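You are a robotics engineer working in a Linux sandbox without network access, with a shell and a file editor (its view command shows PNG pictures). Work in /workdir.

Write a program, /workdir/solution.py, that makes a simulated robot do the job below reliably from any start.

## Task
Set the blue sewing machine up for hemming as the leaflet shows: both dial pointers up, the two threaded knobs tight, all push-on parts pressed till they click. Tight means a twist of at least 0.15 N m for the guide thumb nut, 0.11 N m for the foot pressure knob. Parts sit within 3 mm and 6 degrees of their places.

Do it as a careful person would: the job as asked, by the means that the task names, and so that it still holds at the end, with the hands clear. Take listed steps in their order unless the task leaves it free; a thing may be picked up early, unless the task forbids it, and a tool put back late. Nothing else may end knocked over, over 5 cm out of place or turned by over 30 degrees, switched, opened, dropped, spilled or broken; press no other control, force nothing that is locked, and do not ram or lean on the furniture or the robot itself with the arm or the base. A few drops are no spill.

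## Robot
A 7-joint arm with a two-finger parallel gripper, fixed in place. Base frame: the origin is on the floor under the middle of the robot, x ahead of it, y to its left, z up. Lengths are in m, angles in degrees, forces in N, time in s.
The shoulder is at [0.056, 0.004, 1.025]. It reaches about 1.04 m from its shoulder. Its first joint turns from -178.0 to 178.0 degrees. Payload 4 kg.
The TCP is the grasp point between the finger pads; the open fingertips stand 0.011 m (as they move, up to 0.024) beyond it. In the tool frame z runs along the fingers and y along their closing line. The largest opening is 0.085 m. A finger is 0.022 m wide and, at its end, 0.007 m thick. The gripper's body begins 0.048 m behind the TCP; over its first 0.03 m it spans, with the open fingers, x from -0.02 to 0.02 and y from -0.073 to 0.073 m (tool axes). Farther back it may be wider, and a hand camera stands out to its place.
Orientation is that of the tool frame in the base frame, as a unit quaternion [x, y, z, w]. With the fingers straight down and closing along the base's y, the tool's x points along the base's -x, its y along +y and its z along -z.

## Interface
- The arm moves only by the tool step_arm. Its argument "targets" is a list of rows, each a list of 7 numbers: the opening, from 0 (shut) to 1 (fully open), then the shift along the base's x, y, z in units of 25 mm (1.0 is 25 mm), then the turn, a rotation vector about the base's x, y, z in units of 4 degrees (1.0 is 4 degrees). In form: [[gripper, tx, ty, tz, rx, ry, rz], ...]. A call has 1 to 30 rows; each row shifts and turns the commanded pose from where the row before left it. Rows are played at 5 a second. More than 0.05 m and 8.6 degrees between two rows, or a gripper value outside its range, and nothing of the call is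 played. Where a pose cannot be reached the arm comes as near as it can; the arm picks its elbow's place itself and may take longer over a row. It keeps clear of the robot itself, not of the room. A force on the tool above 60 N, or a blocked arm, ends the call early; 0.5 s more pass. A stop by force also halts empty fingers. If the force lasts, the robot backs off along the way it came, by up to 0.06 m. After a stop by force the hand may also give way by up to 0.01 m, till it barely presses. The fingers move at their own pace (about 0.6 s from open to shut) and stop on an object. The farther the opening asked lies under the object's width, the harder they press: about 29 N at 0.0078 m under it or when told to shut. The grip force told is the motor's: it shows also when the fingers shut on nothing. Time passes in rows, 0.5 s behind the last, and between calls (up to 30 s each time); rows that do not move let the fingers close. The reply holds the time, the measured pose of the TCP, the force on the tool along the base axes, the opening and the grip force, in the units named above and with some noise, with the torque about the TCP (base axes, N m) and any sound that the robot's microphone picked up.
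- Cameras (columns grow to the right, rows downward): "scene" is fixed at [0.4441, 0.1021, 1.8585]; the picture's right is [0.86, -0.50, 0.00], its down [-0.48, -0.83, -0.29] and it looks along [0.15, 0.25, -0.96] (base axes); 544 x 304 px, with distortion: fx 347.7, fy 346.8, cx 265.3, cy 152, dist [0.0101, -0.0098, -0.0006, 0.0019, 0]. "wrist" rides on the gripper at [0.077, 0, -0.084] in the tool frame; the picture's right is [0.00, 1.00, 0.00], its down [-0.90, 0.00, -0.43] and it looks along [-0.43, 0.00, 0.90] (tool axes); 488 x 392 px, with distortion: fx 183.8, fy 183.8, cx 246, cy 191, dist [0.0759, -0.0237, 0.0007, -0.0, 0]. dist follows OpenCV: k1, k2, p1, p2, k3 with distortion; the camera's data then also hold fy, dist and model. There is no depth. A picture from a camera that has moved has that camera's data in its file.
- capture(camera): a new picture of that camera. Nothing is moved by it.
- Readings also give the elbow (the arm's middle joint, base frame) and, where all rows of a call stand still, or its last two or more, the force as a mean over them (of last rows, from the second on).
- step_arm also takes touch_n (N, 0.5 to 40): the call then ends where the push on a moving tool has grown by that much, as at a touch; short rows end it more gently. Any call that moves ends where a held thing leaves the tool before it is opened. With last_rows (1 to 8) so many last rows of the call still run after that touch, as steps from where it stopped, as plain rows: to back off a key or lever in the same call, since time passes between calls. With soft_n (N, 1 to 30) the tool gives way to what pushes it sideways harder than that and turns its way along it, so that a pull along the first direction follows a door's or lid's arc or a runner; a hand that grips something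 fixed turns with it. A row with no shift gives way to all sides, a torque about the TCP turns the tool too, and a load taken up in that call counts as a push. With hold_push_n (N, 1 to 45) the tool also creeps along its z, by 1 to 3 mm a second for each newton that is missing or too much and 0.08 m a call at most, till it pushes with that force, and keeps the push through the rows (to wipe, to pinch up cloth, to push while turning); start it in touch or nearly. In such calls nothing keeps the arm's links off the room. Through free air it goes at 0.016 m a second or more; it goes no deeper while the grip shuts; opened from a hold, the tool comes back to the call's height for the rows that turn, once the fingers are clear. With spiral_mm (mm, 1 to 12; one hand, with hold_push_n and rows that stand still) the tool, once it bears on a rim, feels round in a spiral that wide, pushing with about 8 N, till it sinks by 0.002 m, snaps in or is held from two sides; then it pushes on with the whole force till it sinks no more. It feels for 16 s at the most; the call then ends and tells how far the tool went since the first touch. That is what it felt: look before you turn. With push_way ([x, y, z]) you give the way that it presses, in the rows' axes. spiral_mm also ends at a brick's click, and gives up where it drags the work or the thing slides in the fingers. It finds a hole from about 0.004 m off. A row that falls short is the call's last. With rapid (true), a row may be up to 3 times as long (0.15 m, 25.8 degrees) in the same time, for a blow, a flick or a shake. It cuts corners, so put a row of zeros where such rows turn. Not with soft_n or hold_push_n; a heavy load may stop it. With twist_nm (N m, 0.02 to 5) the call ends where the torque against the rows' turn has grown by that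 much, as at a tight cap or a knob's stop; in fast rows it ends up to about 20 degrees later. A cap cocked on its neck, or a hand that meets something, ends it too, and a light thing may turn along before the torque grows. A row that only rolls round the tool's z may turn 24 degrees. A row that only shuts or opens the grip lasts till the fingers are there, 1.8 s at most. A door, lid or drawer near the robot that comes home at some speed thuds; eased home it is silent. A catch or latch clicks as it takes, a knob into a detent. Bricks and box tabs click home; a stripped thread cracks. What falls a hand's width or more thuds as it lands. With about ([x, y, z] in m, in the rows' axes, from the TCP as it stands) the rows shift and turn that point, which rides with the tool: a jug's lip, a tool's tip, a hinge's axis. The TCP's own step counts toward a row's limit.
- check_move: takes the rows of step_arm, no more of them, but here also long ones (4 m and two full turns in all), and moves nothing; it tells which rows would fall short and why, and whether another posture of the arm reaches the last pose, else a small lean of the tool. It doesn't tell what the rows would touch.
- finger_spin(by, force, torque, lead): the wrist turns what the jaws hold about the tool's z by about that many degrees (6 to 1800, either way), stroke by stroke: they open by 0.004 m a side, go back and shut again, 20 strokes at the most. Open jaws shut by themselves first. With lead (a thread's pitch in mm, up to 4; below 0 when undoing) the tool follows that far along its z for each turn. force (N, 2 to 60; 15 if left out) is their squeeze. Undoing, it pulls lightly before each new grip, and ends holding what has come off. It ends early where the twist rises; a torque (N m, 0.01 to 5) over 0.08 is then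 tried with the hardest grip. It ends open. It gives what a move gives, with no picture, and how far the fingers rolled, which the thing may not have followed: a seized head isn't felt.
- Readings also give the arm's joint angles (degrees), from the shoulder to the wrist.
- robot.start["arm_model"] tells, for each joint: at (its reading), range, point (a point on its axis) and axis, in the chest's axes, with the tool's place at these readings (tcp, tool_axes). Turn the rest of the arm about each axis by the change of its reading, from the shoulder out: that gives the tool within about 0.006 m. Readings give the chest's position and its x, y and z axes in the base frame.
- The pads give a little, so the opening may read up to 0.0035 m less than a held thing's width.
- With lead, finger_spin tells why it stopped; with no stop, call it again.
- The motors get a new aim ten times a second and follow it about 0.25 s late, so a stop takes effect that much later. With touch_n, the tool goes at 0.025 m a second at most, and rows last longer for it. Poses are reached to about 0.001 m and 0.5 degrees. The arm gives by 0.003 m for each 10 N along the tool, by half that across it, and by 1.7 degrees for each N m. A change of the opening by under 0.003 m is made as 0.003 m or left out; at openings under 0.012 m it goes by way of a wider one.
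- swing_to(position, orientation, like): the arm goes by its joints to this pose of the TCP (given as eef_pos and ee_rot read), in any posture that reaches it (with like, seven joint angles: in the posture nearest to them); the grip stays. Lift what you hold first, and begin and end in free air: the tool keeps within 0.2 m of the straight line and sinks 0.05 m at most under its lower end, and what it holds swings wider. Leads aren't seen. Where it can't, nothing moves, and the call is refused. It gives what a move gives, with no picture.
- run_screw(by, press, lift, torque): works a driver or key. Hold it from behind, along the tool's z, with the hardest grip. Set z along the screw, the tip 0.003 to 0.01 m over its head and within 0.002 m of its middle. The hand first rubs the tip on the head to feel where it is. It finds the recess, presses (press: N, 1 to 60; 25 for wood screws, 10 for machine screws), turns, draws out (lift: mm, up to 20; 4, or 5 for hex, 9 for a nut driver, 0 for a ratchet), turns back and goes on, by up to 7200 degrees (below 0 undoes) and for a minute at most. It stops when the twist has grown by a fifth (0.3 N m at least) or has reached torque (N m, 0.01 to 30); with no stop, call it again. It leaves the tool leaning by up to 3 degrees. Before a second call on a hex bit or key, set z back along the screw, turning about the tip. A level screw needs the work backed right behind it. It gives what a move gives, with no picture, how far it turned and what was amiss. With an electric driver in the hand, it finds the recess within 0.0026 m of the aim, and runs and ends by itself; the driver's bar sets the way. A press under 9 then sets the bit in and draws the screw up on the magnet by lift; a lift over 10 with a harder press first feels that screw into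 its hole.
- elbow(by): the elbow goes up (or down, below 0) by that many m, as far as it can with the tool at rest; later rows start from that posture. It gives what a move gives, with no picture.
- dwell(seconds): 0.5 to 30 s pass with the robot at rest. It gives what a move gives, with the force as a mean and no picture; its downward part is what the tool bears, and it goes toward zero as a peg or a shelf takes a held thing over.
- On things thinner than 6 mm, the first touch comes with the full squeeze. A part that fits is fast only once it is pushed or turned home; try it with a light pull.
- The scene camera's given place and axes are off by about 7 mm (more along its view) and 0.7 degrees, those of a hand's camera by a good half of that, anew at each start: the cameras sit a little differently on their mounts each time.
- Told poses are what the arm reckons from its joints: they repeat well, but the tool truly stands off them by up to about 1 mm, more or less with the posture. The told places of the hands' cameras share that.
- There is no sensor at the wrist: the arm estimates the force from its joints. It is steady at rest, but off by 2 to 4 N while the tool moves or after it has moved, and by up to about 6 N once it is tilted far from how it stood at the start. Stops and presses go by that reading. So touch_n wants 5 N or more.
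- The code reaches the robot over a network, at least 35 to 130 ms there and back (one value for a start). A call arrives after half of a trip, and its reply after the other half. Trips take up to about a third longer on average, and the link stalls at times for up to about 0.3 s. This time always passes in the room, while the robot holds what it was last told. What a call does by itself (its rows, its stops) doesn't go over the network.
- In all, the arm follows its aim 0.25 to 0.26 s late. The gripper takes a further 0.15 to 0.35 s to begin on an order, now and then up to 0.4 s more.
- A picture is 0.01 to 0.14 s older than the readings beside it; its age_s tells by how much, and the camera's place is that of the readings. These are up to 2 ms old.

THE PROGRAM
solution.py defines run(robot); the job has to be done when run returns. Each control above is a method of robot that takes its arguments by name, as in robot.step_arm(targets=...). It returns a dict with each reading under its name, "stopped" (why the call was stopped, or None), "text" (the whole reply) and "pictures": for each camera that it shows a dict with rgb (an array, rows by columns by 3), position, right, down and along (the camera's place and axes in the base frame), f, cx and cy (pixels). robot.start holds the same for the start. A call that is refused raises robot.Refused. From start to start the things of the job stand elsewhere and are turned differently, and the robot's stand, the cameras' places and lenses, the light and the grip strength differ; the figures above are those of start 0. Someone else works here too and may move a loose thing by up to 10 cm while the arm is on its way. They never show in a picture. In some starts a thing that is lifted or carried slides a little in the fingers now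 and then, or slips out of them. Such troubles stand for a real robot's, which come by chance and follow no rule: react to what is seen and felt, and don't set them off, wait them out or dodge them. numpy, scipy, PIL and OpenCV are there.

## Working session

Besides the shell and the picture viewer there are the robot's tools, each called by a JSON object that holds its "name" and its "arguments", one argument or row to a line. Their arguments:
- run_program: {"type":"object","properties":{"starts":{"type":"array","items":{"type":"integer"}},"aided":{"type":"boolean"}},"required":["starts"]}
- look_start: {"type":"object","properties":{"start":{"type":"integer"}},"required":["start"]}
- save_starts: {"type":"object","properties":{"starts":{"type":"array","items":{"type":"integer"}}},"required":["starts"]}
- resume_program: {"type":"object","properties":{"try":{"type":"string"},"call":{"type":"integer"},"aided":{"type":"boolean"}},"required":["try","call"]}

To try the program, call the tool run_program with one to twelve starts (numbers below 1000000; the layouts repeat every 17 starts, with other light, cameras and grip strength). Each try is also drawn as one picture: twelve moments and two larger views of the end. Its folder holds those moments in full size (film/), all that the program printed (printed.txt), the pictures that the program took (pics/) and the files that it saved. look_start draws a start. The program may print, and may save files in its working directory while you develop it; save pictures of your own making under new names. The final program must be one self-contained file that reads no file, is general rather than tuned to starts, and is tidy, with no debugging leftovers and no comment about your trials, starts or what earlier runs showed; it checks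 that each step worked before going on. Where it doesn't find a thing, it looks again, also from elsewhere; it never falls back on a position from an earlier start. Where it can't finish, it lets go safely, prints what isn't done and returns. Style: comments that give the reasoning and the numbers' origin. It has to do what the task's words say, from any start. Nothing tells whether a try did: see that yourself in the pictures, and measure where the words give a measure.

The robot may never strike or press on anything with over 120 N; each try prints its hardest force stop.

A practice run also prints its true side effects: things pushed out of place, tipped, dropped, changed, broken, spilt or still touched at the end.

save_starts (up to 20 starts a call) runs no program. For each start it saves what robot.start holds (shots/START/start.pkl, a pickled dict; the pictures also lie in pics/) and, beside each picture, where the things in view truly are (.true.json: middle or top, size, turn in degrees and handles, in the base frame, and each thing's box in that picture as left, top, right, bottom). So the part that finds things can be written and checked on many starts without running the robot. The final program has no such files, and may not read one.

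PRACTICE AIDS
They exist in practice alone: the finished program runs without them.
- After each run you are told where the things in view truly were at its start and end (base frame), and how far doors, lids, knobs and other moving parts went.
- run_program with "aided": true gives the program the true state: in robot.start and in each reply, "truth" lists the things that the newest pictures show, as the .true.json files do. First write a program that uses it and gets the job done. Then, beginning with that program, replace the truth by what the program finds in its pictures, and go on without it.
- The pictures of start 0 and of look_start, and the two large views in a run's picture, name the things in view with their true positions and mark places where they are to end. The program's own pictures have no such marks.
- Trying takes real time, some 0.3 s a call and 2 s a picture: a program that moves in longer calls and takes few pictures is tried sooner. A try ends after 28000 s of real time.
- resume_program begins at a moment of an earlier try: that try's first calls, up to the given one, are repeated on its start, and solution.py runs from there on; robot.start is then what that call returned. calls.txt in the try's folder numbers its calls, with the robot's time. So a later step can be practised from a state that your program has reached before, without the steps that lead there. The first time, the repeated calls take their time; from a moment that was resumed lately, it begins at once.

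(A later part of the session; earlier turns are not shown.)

```bash
cd /workdir && cat src/d_vision.py src/e_parts.py
```

```text
# ------------------------------------------------------------------- vision
# An outline is an n x 4 x 3 array. For each of its points it holds the place, the
# direction of the edge, the outward direction, and the weights of red, green and
# blue by which the inside exceeds the outside (all zero where that is not known).

ANY, DARKER, LESS_BLUE, LESS_YELLOW = (0, 0, 0), (-0.6, -0.6, -0.6), (1, 0, -1), (-0.5, 0, 1)


def outline(points, along, out, contrast):
    return np.stack(np.broadcast_arrays(points, unit(along), unit(out), np.array(contrast, float)), 1)


def ring(radius, z, x=0.0, y=0.0, contrast=ANY):
    count = int(np.clip(radius / 0.0004, 10, 48))
    out = turn(Z, np.arange(count) * 360 / count)[:, :3, 0]
    return outline([x, y, z] + radius * out, np.cross(Z, out), out, contrast)


def line(a, b, out, contrast=ANY, step=0.004):
    a, b = np.array(a, float), np.array(b, float)
    count = max(3, int(np.linalg.norm(b - a) / step))
    return outline(a + (np.arange(count)[:, None] + 1) / (count + 1) * (b - a), b - a, out, contrast)


def polygon(corners, z, contrast=ANY, step=0.004):
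    """A level outline through corners that run anticlockwise."""
    corners = np.c_[corners, np.full(len(corners), z)]
    return np.vstack([line(a, b, np.cross(b - a, Z), contrast, step)
                      for a, b in zip(corners, np.roll(corners, -1, 0))])


def rectangle(x, y, z, contrast=ANY, step=0.004):
    return polygon([(x[0], y[0]), (x[1], y[0]), (x[1], y[1]), (x[0], y[1])], z, contrast, step)


def moved(pose, edges):
    edges = edges.copy()
    edges[:, :3] = edges[:, :3] @ pose[:3, :3].T
    edges[:, 0] += pose[:3, 3]
    return edges


class View:
    """A picture with its camera. A wrist picture also knows the hand that is in it."""

    def __init__(self, picture, tcp=None, hand=(), mount=np.eye(4)):
        self.rgb = picture["rgb"].astype(np.float32)
        self.focal = np.array([picture["f"], picture.get("fy", picture["f"])])
        self.centre = np.array([picture["cx"], picture["cy"]])
        self.dist = np.array(picture.get("dist", np.zeros(5)))
        self.told = shift(picture["position"])
        axes = np.array([picture["right"], picture["down"], picture["along"]]).T
        self.told[:3, :3] = Rotation.from_matrix(axes).as_matrix()
        if tcp is not None:
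            # Counting from the TCP's reading keeps seeing and moving in one frame.
            self.tool = self.told @ inverse(CAMERA)
            self.tool[:3, 3] = tcp
            self.told = self.tool @ CAMERA
        self.hand = [solid.placed(self.tool) for solid in hand]
        self.seat(mount)
        self.mask_hand()

    def seat(self, mount):
        """Correct the camera's told pose by how it truly sits on its mount."""
        self.pose = self.told @ mount
        self.eye = self.pose[:3, 3]

    def mask_hand(self):
        self.free = self.uncovered(self.hand, 4)

    def uncovered(self, solids, margin):
        """A mask of the pixels on which none of the solids shows."""
        covered = np.zeros(self.rgb.shape[:2], np.uint8)
        for solid in solids:
            points = solid.points(max(0.008, solid.half.max() / 6))
            points = points[(points - self.eye) @ self.pose[:3, 2] > 0.02]
            if len(points):
                cv2.fillConvexPoly(covered, cv2.convexHull(self.project(points).astype(np.int32)), 1)
        free = 1 - cv2.dilate(covered, np.ones((2 * margin + 1,) * 2)).astype(np.float32)
        free[:3] = free[-3:] = free[:, :3] = free[:, -3:] = 0
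        return free

    def project(self, points):
        """Pixels of base-frame points; those behind or far beside land outside."""
        local = (points - self.eye) @ self.pose[:3, :3]
        flat = local[..., :2] / np.maximum(local[..., 2:], 1e-3)
        r2 = np.minimum((flat ** 2).sum(-1, keepdims=True), 3.0)
        k1, k2, p1, p2, k3 = self.dist
        cross = 2 * flat[..., :1] * flat[..., 1:]
        bent = (flat * (1 + r2 * (k1 + r2 * (k2 + r2 * k3)))
                + cross * [p1, p2] + (r2 + 2 * np.minimum(flat ** 2, 3.0)) * [p2, p1])
        return bent * self.focal + self.centre

    def sample(self, pixels, image=None, method=cv2.INTER_LINEAR):
        grid = np.clip(pixels, -99, 9999).reshape(len(pixels), -1, 2).astype(np.float32)
        values = cv2.remap(self.rgb if image is None else image, grid, None, method)
        return values.reshape(pixels.shape[:-1] + values.shape[2:])

    def sees(self, points, solids=()):
        """Which points are in the picture, and hidden neither by the hand nor by a solid."""
        seen = self.sample(self.project(points), self.free) > 0.99
        if seen.any() and len(solids):
            away = np.r_[0.002:0.02:0.003, 0.02:0.3:0.012][:, None, None]
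            towards = self.eye - points[seen]
            rays = points[seen] + away * unit(towards)
            before = away[..., 0] < np.linalg.norm(towards, axis=-1)
            seen[seen] = ~((distance_to(solids, rays) < -0.0006) & before).any(0)
        return seen

    def trace(self, edges, reach):
        """Look across each outline point for the strongest edge within `reach` pixels.
        Gives its pixel, the normal there, and how clearly (0 to 1) it runs as it should."""
        at = self.project(edges[:, 0])
        along = unit(self.project(edges[:, 0] + 1e-4 * edges[:, 1]) - at)
        normal = along[:, ::-1] * [1, -1]
        outward = self.project(edges[:, 0] + 1e-4 * edges[:, 2]) - at
        normal *= np.where((normal * outward).sum(1, keepdims=True) < 0, -1, 1)
        steps = np.arange(-reach - 1, reach + 1.01, 0.25)
        grid = (at[:, None, None] + steps[:, None, None] * normal[:, None, None]
                + np.array([[-0.8], [0], [0.8]]) * along[:, None, None])
        profile = self.sample(grid, method=cv2.INTER_CUBIC).mean(2)
        drop = (profile[:, :-6] - profile[:, 6:]) / (profile.mean(1, keepdims=True) + 12)
        strength = np.where(edges[:, 3].any(1)[:, None], np.einsum("nsc,nc->ns", drop, edges[:, 3]),
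                            np.linalg.norm(drop, axis=2))
        peak = strength[:, 1:-1].argmax(1) + 1
        low, top, high = (strength[np.arange(len(at)), peak + k] for k in (-1, 0, 1))
        between = np.clip(0.5 * (low - high) / np.minimum(low - 2 * top + high, -1e-9), -1, 1)
        found = at + (steps[peak + 3] + 0.25 * between)[:, None] * normal
        ends = self.sample(found[:, None] + np.array([[-0.75], [0.75]]) * along[:, None])
        lengthwise = np.linalg.norm((ends[:, 0] - ends[:, 1]) / (ends.mean(1) + 12), axis=1)
        clear = np.clip(1 - (2 * lengthwise ** 2 + 0.05 ** 2) / np.maximum(top, 0.01) ** 2, 0, 1)
        return found, normal, clear * (top >= np.maximum(low, high))


def fit_edges(scene, spread, reaches):
    """Find the unknowns for which the outlines of `scene(unknowns)`, pairs of view and
    outline, lie on the pictures' edges. `spread` is how far each may be from zero.
    Gives the unknowns and, for each pair, the share of points that lie on an edge."""
    values, probes = np.zeros(len(spread)), np.diag(spread) / 100
    for reach in reaches:
        traced = [view.trace(edges, reach) for view, edges in scene(values)]

        def gaps(values):
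            return [((view.project(edges[:, 0]) - at) * normal).sum(1)
                    for (view, edges), (at, normal, _) in zip(scene(values), traced)]

        gap, clear = np.concatenate(gaps(values)), np.concatenate([trace[2] for trace in traced])
        slopes = np.array([np.concatenate(gaps(values + probe)) - gap for probe in probes]).T * 100
        change = np.zeros(len(spread))
        for _ in range(8):
            # Points that caught a wrong edge lose their weight; a pixel is good to about 0.5.
            weight = 4 * clear / (1 + ((gap + slopes @ change) / max(0.4, reach / 4)) ** 2)
            change = -np.linalg.solve(slopes.T * weight @ slopes + np.eye(len(spread)),
                                      slopes.T * weight @ gap + values / spread)
        values = values + change * spread
    return values, np.array([np.mean(np.sqrt(trace[2]) * np.exp(-gap ** 4))
                             for gap, trace in zip(gaps(values), traced)])


def align(views, edges, pose, spread, solids=(), reaches=(2.5, 1.5)):
    """Lay a thing's outline on the pictures. `spread` bounds the shifts along and the turns
    (radians) about its own axes. Gives its pose and the share of the outline that fits."""
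    free = np.flatnonzero(spread)
    shown = [(view, edges[view.sees(moved(pose, edges)[:, 0], solids)]) for view in views]
    shown = [(view, seen) for view, seen in shown if len(seen) >= 6]
    if not shown:
        return pose, 0.0

    def pose_for(values):
        return pose @ nudge(values @ np.eye(6)[free])

    values, shares = fit_edges(lambda v: [(view, moved(pose_for(v), seen)) for view, seen in shown],
                               np.array(spread)[free], reaches)
    return pose_for(values), np.average(shares, weights=[len(seen) for _, seen in shown])


# ---------------------------------------------------------------- the parts
# A part's frame stands under its middle as it lies there, z up.

@dataclass
class Look:
    """What a part looks like."""
    edges: np.ndarray  # its outline
    top: float  # height of the face by which it is sought
    face: np.ndarray  # points of that face
    colour: tuple  # usual value and spread of each of the `shades` there
    hole: float = 0.0  # log of the brightness in its middle against that of the face
    turns: int = 0  # after how many degrees its outline repeats; 0 if it is round


# Redness, yellowness and lightness against the table, as medians over many pictures.
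BLACK = ((-0.05, -0.05, -0.8), (0.12, 0.08, 0.55))
CREAM = ((-0.03, 0.02, 0.4), (0.08, 0.05, 0.45))
IVORY = ((-0.03, 0.12, 0.4), (0.08, 0.04, 0.45))
STEEL = ((-0.08, -0.04, 0.3), (0.08, 0.035, 0.55))
BRASS = ((0.15, 0.58, 0.1), (0.1, 0.17, 0.6))
AMBER = ((0.2, 0.9, 0.0), (0.12, 0.35, 0.5))
RED = ((0.9, -0.62, -0.4), (0.22, 0.2, 0.4))
BLUE = ((-0.29, -0.32, -0.75), (0.12, 0.12, 0.45))
WOOD = ((0.12, 0.22, 0.25), (0.1, 0.1, 0.4))


def round_look(radius, top, colour, bore=0.0, hole=0.0, more=(), contrast=ANY, foot=False):
    """A round part with a flat top, perhaps with a bore. Where top and side are of one
    shade, the edge of its `foot` shows better than the near edge of its top."""
    rings = ([ring(radius, z, contrast=contrast) for z in (top, 0)[:1 + foot]]
             + [ring(bore, top)] * bool(bore) + list(more))
    return Look(np.vstack(rings), top, ring((radius + bore) / 2, top)[:, 0], colour, hole)


def dial_look(colour):
    pointer = polygon([(0.0035, -0.005), (0.02, 0), (0.0035, 0.005)], 0.018, DARKER, 0.0015)
    return replace(round_look(0.021, 0.018, colour, more=[pointer]), turns=360)


def flat_look(x, y, top, colour, more, turns, step=0.004):
    """A part with a rectangular top."""
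    face = rectangle(np.add(x, (0.004, -0.004)), np.add(y, (0.004, -0.004)), top)[:, 0]
    return Look(np.vstack([rectangle(x, y, top, step=step), *more]), top, face, colour, np.nan, turns)


ALL_ROUND = tuple(range(-180, 180, 15))
LEANS = (0, -12, 12, -24, 24, -36, -48)


@dataclass(eq=False)
class Part:
    name: str
    shape: list  # solids
    look: Look
    seat: np.ndarray = None  # where it belongs, in the machine's frame
    entry: float = 0.0  # how far before its seat it meets its pin or socket
    width: float = 0.0  # between the finger pads
    hold: tuple = (0, 0)  # x of the grip, and the height of the lowest fingertip
    sides: tuple = ALL_ROUND  # azimuths from which it can be gripped
    leans: tuple = LEANS
    rests: float = 0.0  # height of its foot over the table, where it lies
    drop: float = 0.0  # the fingers do not fit into its seat: it is let go this much early
    clicks: bool = False
    twist: float = 0.0  # N m, if it is screwed on

    @property
    def keyed(self):
        return self.look.turns > 0

    @property
    def radius(self):
        return np.linalg.norm(cloud(self.shape)[:, :2], axis=1).max()

    def grasp(self, lean, aside=0.0):
        """The tool pose for a grip from azimuth 0. The more the hand leans, the nearer
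        the pads' lowest corner comes to the axis, so that they keep a long contact."""
        pose, side = pointing_down(0.0, lean), np.sign(lean)
        offset = FINGER_HALF * np.cos(np.radians(lean)) * max(0, 1 - abs(lean) / 50)
        corner = apply(pose, [side * FINGER_HALF, 0, fingertip(self.width)])
        return shift([side * offset + aside, 0, self.hold[1]] - corner) @ pose

    def grasps(self, lean, aside=0.0):
        return shift(self.hold[0] * X) @ turn(Z, np.array(self.sides, float)) @ self.grasp(lean, aside)


def disc(name, radius, height, look, seat, entry, hold, **more):
    return Part(name, [cylinder(radius, (0, height))], look, seat, entry, 2 * radius, (0, hold), **more)


def on_top(hole, height):
    return shift([COVER_HOLES[hole], 0.0003, TOP + height])


def on_front(height):
    """A dial's seat: its face to the front and its pointer, the part's x, up."""
    return shift([DIAL_X, FRONT - 0.002, height]) @ turn(X, 90.0) @ turn(Z, 90.0)


CASE = disc("bobbin case", 0.016, 0.0145, round_look(0.016, 0.0145, BLACK, 0.0113, np.nan, foot=True),
            shift([*WELL, 0.036]), 0.015, 0.008, drop=0.0115)
BOBBIN = disc("wound bobbin", 0.0102, 0.012, round_look(0.0102, 0.012, IVORY, 0.0029, -0.6),
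              shift([*WELL, 0.038]), 0.013, 0.005, drop=0.009)
LID = Part("bobbin cover",
           [box((-0.023, 0.023), (-0.027, 0.027), (0, 0.004)),
            box((-0.002, 0.002), (-0.012, 0.012), (0.004, 0.012))],
           flat_look((-0.023, 0.023), (-0.027, 0.027), 0.004, STEEL, [], 180, 0.003),
           shift([*WELL, WELL_RIM]), 0.004, 0.004, (0, 0.0055), (-90, 90), rests=0.012, clicks=True)
GUIDE = Part("hem guide",
             [box((-0.036, 0.039), (-0.011, 0.011), (0, 0.003)),
              box((-0.039, -0.036), (-0.028, 0.028), (0, 0.016))],
             flat_look((-0.036, 0.039), (-0.011, 0.011), 0.003, STEEL,
                       [ring(0.0035, 0.003, 0.0023), ring(0.003, 0.003, 0.0293),
                        rectangle((-0.039, -0.036), (-0.028, 0.028), 0.016)], 360, 0.003),
             shift([STUD[0] - 0.0023, STUD[1], BED]), 0.016, 0.003, (-0.0375, 0.005), (-90, 90))
NUT = disc("guide thumb nut", 0.0115, 0.011, round_look(0.0113, 0.011, BRASS, 0.0033, -0.6, foot=True),
           shift([*STUD, BED + 0.003]), 0.013, 0.003, leans=(24,), twist=0.15)
LENGTH_DIAL = disc("length dial", 0.0215, 0.018, dial_look(RED), on_front(LOWER_SHAFT), 0.011, 0.004,
                   leans=(-24, -36, -48), clicks=True)
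STITCH_DIAL = replace(LENGTH_DIAL, name="stitch dial", look=dial_look(CREAM), seat=on_front(UPPER_SHAFT))
HANDWHEEL = disc("small handwheel", 0.0275, 0.022, round_look(0.027, 0.022, CREAM, 0.0115, -0.1),
                 shift([RIGHT + 0.0068, KNOB_STUD[1], UPPER_SHAFT]) @ turn(Y, 90.0), 0.0155, 0.004,
                 leans=(-36, -48, -56, -64), clicks=True)
COVER = Part("top cover", [box((-0.109, 0.109), (-0.028, 0.028), (0, 0.012))],
             flat_look((-0.109, 0.109), (-0.028, 0.028), 0.012, CREAM,
                       [ring(r, 0.012, x + 0.001, contrast=DARKER)
                        for x, r in zip(COVER_HOLES, (0.0065, 0.0055) * 2)], 360, 0.006),
             shift([-0.001, 0, TOP]), 0.026, 0.056, (0.028, 0.003), (0, 180))
KNOB = disc("foot pressure knob", 0.0125, 0.018,
            round_look(0.012, 0.018, BLACK, contrast=DARKER, foot=True),
            shift([*KNOB_STUD, TOP]), 0.011, 0.006, twist=0.11)
POST = Part("thread guide post", [cylinder(0.003, (0, 0.012)), cylinder(0.008, (0.012, 0.037))],
            round_look(0.0075, 0.037, STEEL, more=[ring(0.008, 0.014)]),
            on_top(0, 0.002), 0.01, 0.015, (0, 0.022), rests=0.008, clicks=True)
TENSION = disc("tension wheel", 0.0115, 0.014, round_look(0.0113, 0.014, AMBER, foot=True),
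               on_top(1, 0.013), 0.007, 0.004, clicks=True)
BARE_BOBBIN = disc("bare steel bobbin", 0.01, 0.012, round_look(0.0101, 0.012, STEEL, 0.0029, -0.6),
                   on_top(3, 0.013), 0.013, 0.002)
SPOOL_PIN = Part("spool pin", [cylinder(0.0033, (0, 0.087)), cylinder(0.009, (0.012, 0.014))],
                 replace(round_look(0.009, 0.014, CREAM, contrast=LESS_YELLOW), hole=np.nan),
                 on_top(2, 0.002), 0.01, 0.0065, (0, 0.04), rests=0.008, clicks=True)
FELT = disc("spool felt", 0.016, 0.005, round_look(0.016, 0.005, RED, 0.0038, np.nan, foot=True),
            on_top(2, 0.015), 0.074, 0.0005, rests=0.012)
SPOOL = disc("hemming thread spool", 0.016, 0.056, round_look(0.016, 0.056, IVORY, 0.0036, -0.6),
             on_top(2, 0.02), 0.069, 0.03)
CAP = Part("spool cap", [cylinder(0.0167, (0, 0.004)), cylinder(0.0075, (0.004, 0.014))],
           replace(round_look(0.0165, 0.004, BLUE, more=[ring(0.0023, 0.014, contrast=DARKER)]), hole=np.nan),
           on_top(2, 0.076), 0.011, 0.015, (0, 0.005), clicks=True)

# In the order of the leaflet.
PARTS = (CASE, BOBBIN, LID, GUIDE, NUT, LENGTH_DIAL, STITCH_DIAL, HANDWHEEL, COVER, KNOB,
         POST, TENSION, BARE_BOBBIN, SPOOL_PIN, FELT, SPOOL, CAP)
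# The parts that lie raised are on a wooden rack with two decks.
RACK = Part("rack", [box((-0.06, 0.06), (-0.06, 0.06), (0, 0.012)), box((-0.06, 0.06), (0.02, 0.06), (0, 0.019))],
            flat_look((-0.0585, 0.0585), (0.0205, 0.0595), 0.018, WOOD,
                      [rectangle((-0.0585, 0.052), (-0.056, 0.0205), 0.012, step=0.006)], 360, 0.006))
```

```bash
cd /workdir && cat src/f_sight.py src/f_tfinder.py src/g_plan.py src/h_lookout.py
```

```text
# ------------------------------------------------------- finding the machine

MACHINE_EDGES = np.vstack([
    rectangle((-0.103, 0.103), (-0.022, 0.022), TOP, DARKER, 0.007),  # the black patch
    ring(0.0167, WELL_RIM, *WELL, LESS_BLUE),
    rectangle((-0.1725, -0.0973), (-0.0489, 0.0011), BED + 0.0006, LESS_BLUE),  # needle plate
])
# The far edge and the tip of each open finger's pad, in the tool frame.
FINGER_EDGES = np.vstack([
    edge for y, tip in ((-OPEN / 2, fingertip(OPEN)), (OPEN / 2, fingertip(OPEN)))
    for edge in (line((-FINGER_HALF, y, -0.022), (-FINGER_HALF, y, tip), -X, DARKER),
                 line((-FINGER_HALF, y, tip), (0.008, y, tip), Z, DARKER, 0.003))])


def level_grid(frame, x, y, step):
    """Points of a level rectangle in a frame, row by row along y."""
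    grid = np.meshgrid(np.arange(*x, step), np.arange(*y, step), [0.0])
    return apply(frame, np.stack(grid, -1)[:, :, 0])


def spot_machine(view, centre, half, yaws):
    """Seek the machine's top, a black patch in a blue frame, within `half` of `centre`.
    Gives a score (0.6 to 1 for the machine, under 0.3 for anything else) and its pose."""
    step = 0.004
    grid = level_grid(flat_pose(*centre, TABLE + TOP), *[(-half - 0.17, half + 0.17)] * 2, step)
    pixels = view.project(grid)
    rgb, free = view.sample(pixels), view.sample(pixels, view.free)
    log = np.log(rgb + 10)
    light = np.where(free > 0.5, log.mean(2), np.log(100)).astype(np.float32)
    # Blue paint has about as much blue as red and green; the warm room has far less.
    blue = (np.clip((log[..., 2] - log[..., 0] + 0.17) / 0.12, 0, 1) * (rgb.sum(2) > 120)
            * np.clip((log[..., 2] - log[..., 1] + 0.22) / 0.08, 0, 1) * free)
    best = (0.0, None)
    for yaw in yaws:
        x, y, _ = np.moveaxis(apply(turn(Z, -yaw), level_grid(np.eye(4), *[(-0.172, 0.174)] * 2, step)), 2, 0)
        patch = (abs(x) < 0.1) & (abs(y) < 0.019)
        frame = (x > -0.165) & (x < 0.11) & (abs(y) < 0.032) & ((abs(x) > 0.105) | (abs(y) > 0.024))
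        patch, frame = (np.float32(mask / mask.sum()) for mask in (patch, frame))
        score = (np.clip(cv2.filter2D(light, -1, frame - patch), 0, 1.2)
                 * np.clip(cv2.filter2D(blue, -1, frame - patch / 2), 0, 1)
                 * (grid @ turn(Z, yaw)[:3, 1] > 0))  # it faces its user
        at = np.unravel_index(score.argmax(), score.shape)
        if score[at] > best[0]:
            best = (score[at], flat_pose(*grid[at][:2], TABLE, yaw))
    return best


def calibrate(views, machine, mount, reaches):
    """Fit the machine's pose and the camera's seat to all views at once. The machine's
    edges fix the camera's turn; the open fingers fix its place against the hand.
    Gives both, and the share of the machine's outline that fits."""
    solids = [solid.placed(machine) for solid in MACHINE + FITTINGS]
    shown = [(view, MACHINE_EDGES[view.sees(moved(machine, MACHINE_EDGES)[:, 0], solids)]) for view in views]
    shown = [(view, edges) for view, edges in shown if len(edges) > 25]

    def poses(values):
        return machine @ nudge(np.r_[values[:2], 0, 0, 0, values[2]]), mount @ nudge(values[3:])

    def scene(values):
        pose, seat = poses(values)
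        for view in views:
            view.seat(seat)
        return ([(view, moved(pose, edges)) for view, edges in shown]
                + [(view, moved(view.tool, FINGER_EDGES)) for view in views])

    values, shares = fit_edges(scene, np.array([0.01, 0.01, 0.03] + [0.004] * 3 + [0.006] * 3), reaches)
    scene(values)
    return *poses(values), shares[:len(shown)].mean() if shown else 0.0


# --------------------------------------------------------- finding the parts

CONVINCING = 0.3
SHADES = np.array([[1, -1, 0], [-0.75, 1.75, -1], [1 / 3, 1 / 3, 1 / 3]])


def shades(rgb):
    """Redness, yellowness and lightness, which a change of light only shifts."""
    return np.log(rgb + 6) @ SHADES.T


def table_shades(views, machine):
    """The bare table round the machine is what the parts' colours are measured against."""
    spots = level_grid(machine, (-0.2, 0.25), (-0.27, 0.15), 0.02).reshape(-1, 3)
    solids = [solid.placed(machine) for solid in MACHINE]
    return np.median(np.vstack([shades(view.sample(view.project(spots)))[view.sees(spots, solids)]
                                for view in views]), 0)


@dataclass
class Sighting:
    part: Part
    pose: np.ndarray
    score: float  # up to 1; see CONVINCING


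class Finder:
    """Seeks upright parts in a rectangle of the table, in one view or in many at once."""

    STEP = 0.0015

    def __init__(self, views, frame, x, y, solids, table):
        self.views, self.frame, self.solids, self.table = views, frame, solids, table
        self.corner = np.array([x[0], y[0]])
        # Projecting every fourth point is enough; the others are interpolated.
        self.grid = level_grid(frame @ shift([1.5 * self.STEP, 1.5 * self.STEP, 0]), x, y, 4 * self.STEP)
        self.masks = [view.free * view.uncovered(solids, 1) for view in views]
        self.fields = {}

    def field(self, height):
        """The edges of all views, laid over each other on a level at this height. Only what
        truly is at that height adds up. Angles are doubled, so light and dark count alike."""
        if height not in self.fields:
            total, weights = 0, 0
            grid = self.grid + height * Z
            for view, mask in zip(self.views, self.masks):
                away = np.linalg.norm(view.eye - grid, axis=2)
                steep = np.clip(((view.eye[2] - grid[..., 2]) / away - 0.5) / 0.4, 0, 1)
                layers = np.dstack([view.project(grid), steep / away ** 2, away / view.focal[0] / self.STEP])
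                layers = cv2.resize(layers.astype(np.float32), None, fx=4, fy=4)
                pixels, weight, coarseness = layers[..., :2], layers[..., 2], layers[..., 3]
                level = np.log(view.sample(pixels, cv2.GaussianBlur(view.rgb, (0, 0), 0.6)) + 12)
                dx, dy = (cv2.Sobel(level, -1, *order, scale=1 / 8) for order in ((1, 0), (0, 1)))
                doubled = np.dstack([(dx * dx - dy * dy).sum(2), 2 * (dx * dy).sum(2)])
                faint = (0.05 / np.maximum(coarseness, 1)) ** 2
                weight = weight * (view.sample(pixels, mask) > 0.99)
                total += doubled * (weight / (np.linalg.norm(doubled, axis=2) + faint))[..., None]
                weights += weight
            self.fields[height] = total / np.maximum(weights, 0.5)[..., None]
        return self.fields[height]

    def candidates(self, part, foot, count):
        """The poses at which the edges best follow the outline of the part's top."""
        look = part.look
        field = self.field(round((foot + look.top) / 0.003) * 0.003)
        edges = look.edges[np.abs(look.edges[:, 0, 2] - look.top) < 0.007]
        half = int(part.radius / self.STEP) + 2
        best, best_yaw = np.full(field.shape[:2], -1.0), np.zeros(field.shape[:2])
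        for yaw in np.arange(0, look.turns or 1, np.degrees(0.003 / part.radius)):
            turned = moved(turn(Z, yaw), edges)
            columns, rows = (np.round(turned[:, 0, :2] / self.STEP).astype(int) + half).T
            twice = 2 * np.radians(heading(turned[:, 2]))
            kernel = np.zeros((2 * half + 1, 2 * half + 1, 2), np.float32)
            np.add.at(kernel, (rows, columns), np.c_[np.cos(twice), np.sin(twice)] / len(edges))
            fit = sum(cv2.filter2D(field[..., k], -1, kernel[..., k], borderType=cv2.BORDER_CONSTANT)
                      for k in (0, 1))
            best_yaw[fit > best], best = yaw, np.maximum(best, fit)
        rows, columns = np.nonzero((best == cv2.dilate(best, np.ones((9, 9)))) & (best > 0.15))
        return [self.frame @ flat_pose(*self.corner + self.STEP * np.array([columns[k], rows[k]]),
                                       foot, best_yaw[rows[k], columns[k]])
                for k in np.argsort(-best[rows, columns])[:count]]

    def search(self, part, foot, count=10):
        sightings = [judge(part, pose, self.views, self.solids, self.table)
                     for pose in self.candidates(part, foot, count)]
        return sorted(sightings, key=lambda sighting: -sighting.score)


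def strangeness(part, pose, views, solids, table):
    """How unlike the part's colours those at this pose are, in squared spreads."""
    look, costs, holes = part.look, [], []
    points = apply(pose, np.vstack([look.top * Z, look.face]))
    # The face may be in shadow or in a glare, where the picture's channels run into their limit.
    usual, spread = np.array(look.colour)
    gains = np.arange(-1.5, 2.01, 0.1)
    full = table + usual + gains[:, None] * Z
    expected = shades(np.clip(np.exp(full @ inverse(SHADES).T) - 6, 0, 253))
    left = np.linalg.norm(expected[:, :2], axis=1) / np.linalg.norm(full[:, :2], axis=1)
    tolerance = np.maximum(np.minimum(left, 1)[:, None] * spread * [1, 1, 0], [0.05, 0.03, 0.1])
    for view in views:
        seen, rgb = view.sees(points, solids), view.sample(view.project(points))
        if seen.mean() > 0.25:
            face = shades(np.median(rgb[1:][seen[1:]], 0))
            misses = (face - expected) / tolerance
            costs.append(min(30, ((misses ** 2).sum(1) + (gains / spread[2]) ** 2).min()))
            holes += [shades(rgb[0])[2] - face[2]] * int(seen[0])
    hole = np.nan_to_num(max(np.median(holes), -0.7) - look.hole) if holes else 0.0
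    return np.mean(costs or 30) + (hole / 0.22) ** 2


def judge(part, pose, views, solids, table):
    """Lay an upright part's outline on the views, and score outline and colours together."""
    views = [view for view in views if angle_between(view.eye - pose[:3, 3], pose[:3, 2]) < 58]
    views = sorted(views, key=lambda view: np.linalg.norm(view.eye - pose[:3, 3]))
    solids = [solid for solid in solids if solid.distance(pose[:3, 3]) < 0.25]
    views = [view for view in views if view.sees(apply(pose, part.look.face[::3]), solids).mean() > 0.25]
    if strangeness(part, pose, views, solids, table) > 25:
        return Sighting(part, pose, 0.0)
    own = [solid.placed(pose) for solid in part.shape]
    pose, share = align(views[:4], part.look.edges, pose, [0.004, 0.004, 0, 0, 0, 0.1 * part.keyed], solids + own)
    return Sighting(part, pose, share * np.exp(-strangeness(part, pose, views, solids, table) / 16))


def assign(sightings):
    """Give each part the sighting that suits all of them best: no two parts in one place."""
    parts = list(dict.fromkeys(sighting.part for sighting in sightings))
    spots, chosen = [], {}
    for sighting in sorted(sightings, key=lambda sighting: -sighting.score):
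        near = [np.linalg.norm(sighting.pose[:2, 3] - spot) < 0.012 for spot in spots] + [True]
        if near.index(True) == len(spots):
            spots.append(sighting.pose[:2, 3])
        chosen.setdefault((parts.index(sighting.part), near.index(True)), sighting)
    worth = np.zeros((len(parts), len(spots)))
    for pair, sighting in chosen.items():
        worth[pair] = np.log(max(sighting.score / CONVINCING, 1))
    return {chosen[pair].part: chosen[pair].pose
            for pair in zip(*linear_sum_assignment(worth, maximize=True)) if worth[pair] > 0}


# ------------------------------------------------------------ choosing grips

HOVER = 0.055  # from this far over a part the wrist camera sees it beyond the fingertips
STANDOFF = 0.025  # a held part waits this far before its pin or socket


@dataclass
class Carry:
    """One way to take a part from where it is to where it goes."""
    cost: float
    grasp: np.ndarray  # the tool in the frame of the part
    target: np.ndarray  # the pose of the part at the end
    pick_posture: np.ndarray
    place_posture: np.ndarray


def grip_options(motion, solids, part, pose, distance, gap, leans):
    """For each style of grip (lean, offset along the pads) and each side of the part: the
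    posture and the cost of coming in along the part's axis from `distance` away.
    Grips that leave the hand little room cost more."""
    tips, body = cloud(fingers(gap), 0.006), cloud(hand_body(gap))
    near = [solid for solid in solids[1:] if solid.distance(pose[:3, 3]) < 0.2 + distance]
    options = {}
    for lean in leans:
        for aside in (0.0, -0.006, 0.006) if abs(lean) <= 12 and part.width > 0.01 else (0.0,):
            tools = pose @ part.grasps(lean, aside)
            ways = np.stack([shift(share * distance * pose[:3, 2]) @ tools for share in (1, 0.5, 0)], 1)
            q, cost = motion.rate(solids, ways)
            for k in np.flatnonzero(np.isfinite(cost)):
                room = min(distance_to(near + solids[:1], apply(ways[k], body)).min() - 0.003,
                           distance_to(near, apply(ways[k], tips)).min() + 0.0005)
                cost[k] += np.inf if room < 0 else 3 * max(0, 1 - room / 0.012) ** 2
            options[lean, aside] = q, cost + (lean / 56) ** 2 + 2 * bool(aside)
    return options


def carries(part, picks, places, target, keyed):
    """Join the options at both ends, the cheapest first. Unless the part's turn is
    `keyed`, it may be taken from one side and delivered from another."""
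    found = []
    for style in picks.keys() & places.keys():
        (pick_q, pick_cost), (place_q, place_cost) = picks[style], places[style]
        cost = pick_cost[:, None] + place_cost
        if keyed:
            cost[~np.eye(len(cost), dtype=bool)] = np.inf
        for a, b in zip(*np.unravel_index(np.argsort(cost, None)[:3], cost.shape)):
            if np.isfinite(cost[a, b]):
                spun = target @ turn(Z, float(part.sides[b] - part.sides[a]))
                found.append(Carry(cost[a, b], part.grasps(*style)[a], spun, pick_q[a], place_q[b]))
    return sorted(found, key=lambda carry: carry.cost)


# -------------------------------------------------------------- looking round

# Places of the camera, in the machine's frame, from which the table is seen twice over.
SURVEY = ((-0.16, -0.2), (-0.38, -0.2), (-0.4, 0.0), (-0.3, 0.13), (-0.1, 0.12),
          (0.08, 0.12), (0.27, 0.12), (0.24, -0.04), (0.26, -0.22), (0.05, -0.21))
# Looks at the machine with the hand turned tell the camera's errors from the machine's pose.
CROSS_LOOKS = (((0.05, -0.1), 180), ((-0.12, -0.12), -60), ((-0.15, -0.06), 0))


def slab(height):
    """The table, and whatever may stand on it up to this height."""
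    return box((-1.5, 1.5), (-1.5, 1.5), (0, TABLE + height))


class Lookout(Motion):
    """Knows where the machine and the parts are, and keeps that up to date."""

    def __init__(self, robot):
        super().__init__(robot)
        self.machine = None
        self.mount = np.eye(4)  # how the wrist camera truly sits
        self.places = {}  # the pose of each part that is neither lost nor in the hand

    def solids(self, but=None):
        """All that is in the way; the table comes first."""
        return ([slab(0.0)] + [solid.placed(self.machine) for solid in MACHINE + FITTINGS + FURNITURE]
                + [solid.placed(pose) for part, pose in self.places.items() if part is not but
                   for solid in part.shape])

    def snap(self):
        self.call("dwell", seconds=0.5)  # lets the arm settle and gives a fresh reading
        picture = self.robot.capture(camera="wrist")["pictures"]["wrist"]
        return View(picture, self.reading["eef_pos"], fingers(self.gap) + hand_body(self.gap), self.mount)

    def look_from(self, spot, lowest=0.27, azimuth=90):
        """Look down from over a spot in the machine's frame, as low and as steeply as the
        arm can. Gives a list with the view, or an empty one if there is no way."""
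        solids = self.solids() + [slab(0.1)]  # no part is taller than that
        choices = np.array([(height, azimuth + twist, lean) for height in lowest + 0.04 * np.arange(6)
                            for twist in range(-60, 61, 20) for lean in range(-45, 16, 10)])
        height, twist, lean = choices.T
        tools = self.machine @ pointing_down(twist, lean)
        eyes = apply(self.machine, np.c_[np.tile(spot, (len(tools), 1)), height])
        tools[:, :3, 3] = eyes - tools[:, :3, :3] @ CAMERA[:3, 3]
        q, cost = self.rate(solids, tools[:, None])
        cost += 15 * height + ((lean + 12) / 20) ** 2 + ((twist - azimuth) / 45) ** 2
        points = cloud(fingers(OPEN) + hand_body(OPEN), 0.016)
        cost[distance_to(solids, apply(tools, points)).min(1) < 0.03] = np.inf
        for best in np.argsort(cost)[:3]:
            if np.isfinite(cost[best]) and self.can_travel(solids, self.joints, q[best], points):
                self.travel(solids, tools[best], q[best])
                return [self.snap()]
        return []

    def sightings(self):
        """Rough poses of the machine from the scene camera, the arm stepping aside in turn."""
        bearing = heading(self.tool[:3, 3] - self.arm.shoulder)
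        for aside in (None, -60, 60, 0):
            if aside is not None:
                posture = high_posture(np.clip(bearing + aside, -100, 100), self.joints[6])
                self.travel([slab(0.28)], self.arm.forward(posture[None])[0][0], posture)
            view = View(self.robot.capture(camera="scene")["pictures"]["scene"])
            score, pose = spot_machine(view, (0.3, 0), 0.7, range(0, 360, 4))
            if score > (0.6 if aside is None else 0.4):
                yield pose

    def find_machine(self):
        """Find the machine and confirm it from close by. Gives that view."""
        self.grip(OPEN)
        for self.machine in self.sightings():
            for view in self.look_from((-0.03, -0.08), lowest=0.39):
                yaw = heading(self.machine[:3, 0])
                score, pose = spot_machine(view, self.machine[:2, 3], 0.06, yaw + np.arange(-9, 9.1, 1.5))
                if score > 0.35:
                    pose, mount, share = calibrate([view], pose, np.eye(4), (12, 8, 4, 2))
                    if share > 0.5:
                        self.machine, self.mount = pose, mount
                        return view
        raise Trouble("the sewing machine was not found")

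    def survey(self):
        """Look the whole table over, and calibrate the camera with all these views."""
        views = [self.find_machine()]
        for spot in SURVEY:
            views += self.look_from(spot)
        for spot, azimuth in CROSS_LOOKS:
            views += self.look_from(spot, azimuth=azimuth)
        self.machine, self.mount, _ = calibrate(views, self.machine, self.mount, (6, 3, 1.5, 1.5))
        for view in views:
            view.mask_hand()
        return views
```

```bash
cd /workdir && cat dev/p1.py dev/p3.py dev/data.py dev/survey1.py dev/x0.py dev/f1.py dev/f3.py dev/sheet.py
```

```text
from data import *
import solution as S
def load(n):
    f=glob.glob(f'runs/0*_start{n}/log.pkl')[0]; d=pickle.load(open(f,'rb'))
    class R: start=pickle.load(open(f'shots/{n%17}/start.pkl','rb'))
    L=Lookout(R); L.machine=d['machine']; L.mount=d['mount']
    for p in PARTS:
        t=d['truth'].get(p.name)
        if t: L.places[p]=flat_pose(*t['centre'][:2],t['foot_top_z'][0],t['yaw']+(90 if 'dial' in p.name else 0))
    return d,L
if __name__=='__main__':
  for n,name in ((17,'length dial'),(18,'bobbin case'),(18,'tension wheel'),(20,'wound bobbin'),(23,'hemming thread spool'),(28,'spool pin')):
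    d,L=load(n); p=[p for p in PARTS if p.name==name][0]
    order=[q.name for q in PARTS]; prev=[e for e in d['log'] if e['tag'] not in order or order.index(e['tag'])<order.index(name)][-1]
    L.reading=prev['reading']; so=L.solids(p); op=min(OPEN,p.width+0.016); T=L.places[p]
    o=grip_options(L,so,p,T,HOVER,op,p.leans); c=carries(p,o,o,T,True)[0]
    tg=shift(HOVER*Z)@T@c.grasp; goal=L.arm.refine(c.pick_posture[None],tg[None])[0]
    pts=cloud(fingers(L.gap)+hand_body(L.gap),0.014)
    print(n,name,prev['tag'],L.gap,c.cost,L.joints.round(),goal.round(),L.clearance(L.solids(),np.array([L.joints,goal]),pts).round(3),L.arm.link_clearance(L.solids(),np.array([L.joints,goal])).round(3),end=' '); t=time.time(); r=L.route(L.solids(),L.joints,goal,pts); print([x[2] for x in r],round(time.time()-t,1))
from p1 import *
byname={p.name:p for p in PARTS+(RACK,)}
def world(n):
    d,L=load(n); L.places={byname[k]:v for k,v in pickle.load(open(f'dev/found{n}.pkl','rb')).items()}; return d,L
if __name__=='__main__':
  for n in map(int,sys.argv[1:]):
    d,L=world(n); out=[]
    for p in PARTS:
        so=L.solids(p); seat=L.machine@p.seat
        picks=grip_options(L,so,p,L.places[p],HOVER,p.width+0.01,p.leans)
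        places=grip_options(L,so,p,seat@shift(p.drop*Z),p.entry+STANDOFF-p.drop,p.width+0.005,p.leans)
        c=carries(p,picks,places,seat,p.keyed); mn=lambda o:min(v[1].min() for v in o.values())
        if not c or c[0].cost>6:
            a=grip_options(L,so,p,L.places[p],HOVER,p.width+0.01,LEANS)
            out.append(f"{p.name.split()[-1] if 'bobbin' not in p.name and 'dial' not in p.name else p.name}: {c[0].cost if c else np.inf:.1f} pick {mn(picks):.1f} any {mn(a):.1f} place {mn(places):.1f}"+(f" at {(apply(inverse(L.machine),L.places[p][:3,3])[:2]*1e3).round()}" if mn(a)>5 else ''))
        L.places[p]=seat
    print(n,' | '.join(out),flush=True)
import sys,pickle,glob,time; sys.path.insert(0,'.')
from solution import *
np.set_printoptions(suppress=True,linewidth=200,legacy='1.25')
def wview(e,m=np.eye(4)):
    g=e['reading']['finger_gap']; return View(e['pic'],e['reading']['eef_pos'],fingers(g)+hand_body(g),m)
def old():
    for r in ('012_start0','013_start1','013_start2','013_start4','013_start5','013_start6','013_start8'):
        d=pickle.load(open(f'runs/{r}/log.pkl','rb')); yield r,d
def save(n,im): cv2.imwrite(n,np.ascontiguousarray(np.clip(im,0,255).astype(np.uint8)[:,:,::-1]))
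def draw(v,edges,crop,k):
    l,t,r,b=crop; im=cv2.resize(v.rgb[t:b,l:r],None,fx=k,fy=k,interpolation=cv2.INTER_CUBIC)
    for p in (v.project(edges[:,0])-[l,t]+0.5)*k-0.5: cv2.circle(im,tuple(int(round(x)) for x in np.clip(p,-9999,9999)),1,(0,255,255),-1)
    return im

import pickle
np.set_printoptions(suppress=True,linewidth=200,legacy="1.25")
class Tap:
    def __init__(s,robot): s.r=robot; s.last=None; s.start=robot.start; s.Refused=robot.Refused
    def __getattr__(s,k): return getattr(s.r,k)
    def capture(s,**k):
        s.last=s.r.capture(**k); return s.last
class Dev(Lookout):
    def __init__(s,robot): super().__init__(Tap(robot)); s.log=[]; s.truth={}; s.tag='s'
    def snap(s):
        v=super().snap(); r=s.robot.last
        s.log.append(dict(tag=s.tag,pic=r['pictures']['wrist'],reading={k:v for k,v in s.reading.items() if k!='pictures'},truth=r.get('truth')))
        for t in r.get('truth') or []:
            o=s.truth.get(t['name'])
            if o and np.linalg.norm(np.subtract(o['centre'],t['centre']))>0.003: print('MOVED',t['name'],o['centre'],t['centre'],s.reading['time_s'],s.tag)
            s.truth[t['name']]=t
        for p in PARTS:
            t=s.truth.get(p.name)
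            if t and s.tag!='s': s.places[p]=flat_pose(*t['centre'][:2],t['foot_top_z'][0],t['yaw']+(90 if 'dial' in p.name else 0))
        return v
def run(robot):
    d=Dev(robot)
    for t in robot.start.get('truth',[]): d.truth[t['name']]=t
    try:
        d.survey(); print('machine',d.machine[:2,3].round(4),heading(d.machine[:3,0]).round(2),(d.mount[:3,3]*1e3).round(1),len(d.log),d.reading['time_s'])
        d.tag='x'; d.snap()
        for k,p in enumerate(PARTS):
            if p not in d.places: print('missing',p.name); continue
            so=d.solids(p); op=min(OPEN,p.width+0.016); T=d.places[p]
            o=grip_options(d,so,p,T,HOVER,op,p.leans); c=carries(p,o,o,T,True)
            if not c: o=grip_options(d,so,p,T,HOVER,op,LEANS); c=carries(p,o,o,T,True)
            if not c: print('no grip',p.name); continue
            try:
                d.travel(d.solids(),shift(HOVER*Z)@T@c[0].grasp,c[0].pick_posture); d.grip(op); d.tag=p.name; d.snap()
            except Trouble as e: print(p.name,e)
    finally:
        pickle.dump(dict(log=d.log,machine=d.machine,mount=d.mount,truth=d.truth),open('log.pkl','wb')); print(d.reading['time_s'])

import pickle,re
np.set_printoptions(suppress=True,linewidth=200,legacy="1.25")
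M0=flat_pose(0.6197,0.2776,TABLE,-45)
W0={'bobbin case':(.5,.193,-52),'wound bobbin':(.316,.232,-114),'hem guide':(.282,.324,-43),'top cover':(.442,.152,-45),'spool felt':(.361,.395,-45),'hemming thread spool':(.757,.159,-158),'bare steel bobbin':(.621,.072,153),'bobbin cover':(.314,.442,-45),'stitch dial':(.649,.008,79),'length dial':(.703,.099,-19),'small handwheel':(.825,.207,77),'foot pressure knob':(.366,.284,-101),'thread guide post':(.356,.491,-45),'tension wheel':(.35,.156,55),'spool pin':(.406,.442,-45),'spool cap':(.704,.391,150),'guide thumb nut':(.614,.414,-27)}
class Dev(Motion):
    def __init__(s,robot,done=()):
        if 'arm_model' not in robot.start: robot.start.update(MODEL)
        super().__init__(robot); s.M=M0; s.log=[]
        s.at={p:flat_pose(*W0[p.name][:2],TABLE+p.rests,W0[p.name][2]) for p in PARTS}
        for p in done: s.at[p]=M0@p.seat
        s.verbose=False
    def call(s,c,**a):
        try: r=super().call(c,**a)
        except s.robot.Refused as e: print('REFUSED',c,s.joints.round(),np.round(a.get('like',0)),np.round(a.get('position',0),3),e); raise
        if 'heard' in s.reading['text']: print('   HEARD',c,s.reading['text'].split('heard')[1][:30])
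        return r
    def say(s,tag):
        t=[l for l in s.reading['text'].split('\n') if not re.match(r'(time_s|eef_pos|ee_rot|wrist_force|torque|finger_gap|finger_force|joint angles|elbow|joints allow a turn about the tool.s z of|chest \w+|mean force):',l)]
        r=s.reading; print(' ',tag,r['time_s'],(apply(inverse(s.M),r['eef_pos'])*1e3).round(1),'F',(s.force@s.M[:3,:3]).round(0),'T',r['torque'],'g',r['finger_gap'],r['finger_force'],'|',' '.join(t)[:130])
    def solids(s,but=None):
        return [box((-1,2),(-2,2),(0,TABLE))]+[x.placed(s.M) for x in MACHINE+FITTINGS+FURNITURE]+[x.placed(T) for p,T in s.at.items() if p is not but for x in p.shape]
    def cap(s,tag,p=None):
        time.sleep(0.15); r=s.robot.capture(camera='wrist')
        s.log.append(dict(tag=tag,part=p and p.name,pic=r['pictures']['wrist'],reading={k:v for k,v in s.reading.items() if k!='pictures'},truth=r.get('truth')))
        for t in r.get('truth') or []:
            if p and t['name']==p.name:
                print('  truth',tag,(apply(inverse(s.M),t['centre'])*1e3).round(1),t.get('yaw'),t.get('tilt'),t.get('foot_top_z')); return t
    def save(s): pickle.dump(dict(log=s.log),open('log.pkl','wb'))
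    def plan(s,p,seat=None,lift=0.05,leans=None):
        seat=s.M@p.seat if seat is None else seat; so=s.solids(p); best=None
        for lean in leans or p.leans:
            lean,aside=lean if isinstance(lean,tuple) else (lean,0); G=p.grasps(lean,aside); op=min(OPEN,p.width+0.016)
            qa,ca=ease(s,so,s.at[p]@G,lift*Z,op)
            Gb=G if p is not CASE and p is not BOBBIN else shift(0.011*Z)@G
            qb,cb=ease(s,so,seat@Gb,seat[:3,2]*(p.entry+0.025),p.width+0.006)
            if p in (CASE,BOBBIN): cb=cb+(np.abs(np.array(p.sides)+90)/30)**2
            if p.keyed: a=b=int((ca+cb).argmin())
            else: a,b=int(ca.argmin()),int(cb.argmin())
            c=ca[a]+cb[b]+(lean/40)**2
            if best is None or c<best.cost: best=Carry(c,s.at[p]@G[a],seat@G[b],qa[a],qb[b],G[b],op); tag=(lean,aside,p.sides[a],p.sides[b],ca[a].round(1),cb[b].round(1))
        print(p.name,tag); return best
    def pick(s,p,c,lift=0.05,squeeze=0.0):
        s.load=[]; s.travel(s.solids(),shift(lift*Z)@c.pick,c.pick_posture); s.grip(c.opening)
        t=s.cap('hover',p)
        if t and np.linalg.norm(np.array(t['centre'][:2])-s.at[p][:2,3])>0.003:
            print('  MOVED'); s.at[p][:2,3]=t['centre'][:2]; return False
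        s.reach(shift(0.015*Z)@c.pick); s.straight(c.pick,0.005,touch_n=8); s.grip(squeeze); s.say('grip')
        s.straight(shift(lift*Z)@c.pick); s.cap('held',p); s.at.pop(p)
        s.load=[x.placed(inverse(c.grasp)) for x in p.shape]; return True
    def fetch(s,p,lift=0.05,**k):
        while True:
            c=s.plan(p,lift=lift,**k)
            if not np.isfinite(c.cost): raise Trouble('no plan')
            if s.pick(p,c,lift): return c
    def bring(s,p,c,before=0.003):
        ax=(s.M@p.seat)[:3,2]
        s.travel(s.solids(),shift(ax*(p.entry+0.025))@c.place,c.place_posture); s.cap('over',p)
        s.reach(shift(ax*(p.entry+before))@c.place); return ax
    def restow(s,p,xy,yaw=0,leans=(0,(0,0.006),(0,-0.006),6,-6,12,-12,-24,-36)):
        T=s.M@flat_pose(*xy,0,yaw); c=s.fetch(p,seat=T,leans=leans)
        s.travel(s.solids(),shift(0.04*Z)@c.place,c.place_posture); s.reach(shift(0.006*Z)@c.place); s.straight(shift(0.0005*Z)@c.place,0.003)
        s.leave(p,Z,0.012); s.at[p]=T
    def fit(s,p,c,ax,F=25):
        r=s.straight(shift(-0.002*ax)@c.place,0.004,touch_n=7); s.say(f'slide, left {(s.tool[:3,3]-c.place[:3,3])@ax*1e3:.1f}'); s.cap('in',p)
        if (s.tool[:3,3]-c.place[:3,3])@ax>max(0.004,p.entry-0.004): s.rest(10,hold_push_n=F,push_way=list(-ax),spiral_mm=4); s.say('spiral')
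        else:
            for f in (10,16,22,F):
                s.rest(5,hold_push_n=f,push_way=list(-ax)); s.say(f'push {f} left {(s.tool[:3,3]-c.place[:3,3])@ax*1e3:.1f}')
                if 'heard' in s.reading['text']: break
        s.cap('in',p)
    def leave(s,p,ax,by=0.006,back=0.05):
        s.grip(s.gap+by); s.load=[]; s.at[p]=s.M@p.seat; s.straight(shift(ax*back)@s.tool); s.cap('after',p)
from p1 import *
res={}
for n in map(int,sys.argv[1:]):
    d,L=load(n); V=[wview(e,d['mount']) for e in d['log'] if e['tag']=='s']; t=time.time()
    tr={t['name']:t for e in d['log'][::-1] if e['tag']=='s' for t in e['truth']}
    so=[s.placed(L.machine) for s in MACHINE]; tab=table_shades(V,L.machine)
    F=Finder(V,L.machine,(-0.52,0.36),(-0.32,0.25),so,tab); out=[]
    for p in PARTS+(RACK,):
        S=F.search(p,p.rests); out+=S; t_=tr.get(p.name) or d['truth'].get(p.name)
        if p is RACK: T=L.places[SPOOL_PIN]@shift([-0.0345,-0.04,0])
        elif t_: T=flat_pose(*t_['centre'][:2],0,t_['yaw']+(90 if 'dial' in p.name else 0))
        else: T=S[0].pose
        good=[s for s in S if np.linalg.norm(s.pose[:2,3]-T[:2,3])<0.008]; bad=[s for s in S if np.linalg.norm(s.pose[:2,3]-T[:2,3])>max(0.015,1.2*p.radius)]
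        g=good[0] if good else None
        e=(g.pose[:2,3]-T[:2,3])*1e3 if g else [99,99]; y=wrap(heading(g.pose[:3,0])-heading(T[:3,0])) if g and p.keyed else 0
        if p is LID: y=wrap(2*y)/2
        who=min(L.places,key=lambda q:np.linalg.norm(L.places[q][:2,3]-bad[0].pose[:2,3])) if bad else None
        who=who.name[-8:] if who and np.linalg.norm(L.places[who][:2,3]-bad[0].pose[:2,3])<0.02 else '-'
        res.setdefault(p.name,[]).append((g.score if g else 0,bad[0].score if bad else 0,np.hypot(*e),abs(y),who,n))
    A=assign(out); pickle.dump({p.name:T for p,T in A.items()},open(f'dev/found{n}.pkl','wb'))
    sc=lambda p,q:max([s.score for s in out if s.part is p and np.linalg.norm(s.pose[:2,3]-A[q][:2,3])<0.012]+[0.01])
    print(n,len(A),[p.name for p in PARTS if p not in A or (p in L.places and np.linalg.norm(A[p][:2,3]-L.places[p][:2,3])>0.006)],[round(np.log(sc(a,a)*sc(b,b)/sc(a,b)/sc(b,a)),2) for a,b in ((BOBBIN,BARE_BOBBIN),(BOBBIN,NUT),(NUT,TENSION))],end=' ')
    print(n,round(time.time()-t,1),end='; ',flush=True)
print()
pickle.dump(res,open(f'/tmp/res{sys.argv[1]}.pkl','wb'))
from p1 import *
res={}; byname={p.name:p for p in PARTS+(RACK,)}
for n in map(int,sys.argv[1:]):
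    d,L=load(n); V=[wview(e,d['mount']) for e in d['log'] if e['tag']=='s']
    so=[s.placed(L.machine) for s in MACHINE]; tab=table_shades(V,L.machine); A={byname[k]:v for k,v in pickle.load(open(f'dev/found{n}.pkl','rb')).items()}
    for e in d['log']:
        p=byname.get(e['tag'])
        if not p or np.linalg.norm(A[p][:2,3]-L.places[p][:2,3])>0.006: continue
        v=wview(e,d['mount']); T=A[p]; r=0.11+p.radius
        F=Finder([v],flat_pose(*T[:2,3],TABLE),(-r,r),(-r,r),so,tab); S=F.search(p,p.rests,8)
        good=[s for s in S if np.linalg.norm(s.pose[:2,3]-T[:2,3])<0.006]
        bad=[s for s in S if all(np.linalg.norm(s.pose[:2,3]-B[:2,3])>(max(0.015,1.2*p.radius) if q is p else 0.012) for q,B in A.items())]
        g=good[0] if good else None; j=judge(p,T,[v],so,tab)
        if g and j.score>g.score: g=j
        if not g: g=j
        err=(inverse(v.tool)[:3,:3]@(g.pose[:3,3]-T[:3,3]))*1e3; y=wrap(heading(g.pose[:3,0])-heading(L.places[p][:3,0])) if p.keyed else 0
        if p is LID: y=wrap(2*y)/2
        res.setdefault(p.name,[]).append((g.score,bad[0].score if bad else 0,*err[:2],y,good[0].score if good else 0,j.score,n))
pickle.dump(res,open(f'/tmp/res{sys.argv[1]}.pkl','wb'))
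import sys,cv2,glob,numpy as np,os
# sheet.py run cols scale idx...   (idx into the sorted wrist pictures; crop via env CROP=l,t,r,b)
run,cols,sc=sys.argv[1],int(sys.argv[2]),float(sys.argv[3])
d=glob.glob(f'runs/{run}*')[0]
f=sorted(glob.glob(d+'/pics/*wrist.png'),key=lambda x:int(os.path.basename(x).split('_')[0]))
idx=[]
for a in sys.argv[4:]:
    if ':' in a:
        l,h=a.split(':'); idx+=list(range(len(f)))[int(l) if l else None:int(h) if h else None]
    else: idx.append(int(a))
l,t,r,b=map(int,os.environ.get('CROP','0,0,488,300').split(','))
ims=[]
for i in idx:
    im=cv2.resize(cv2.imread(f[i])[t:b,l:r],None,fx=sc,fy=sc,interpolation=cv2.INTER_CUBIC)
    ims.append(cv2.putText(im,f'{i}/{os.path.basename(f[i])[:-10]}',(3,15),0,0.5,(0,255,0),1))
while len(ims)%cols: ims.append(ims[0]*0)
cv2.imwrite('v/a.png',np.vstack([np.hstack(ims[i:i+cols]) for i in range(0,len(ims),cols)])); print(len(f))
```

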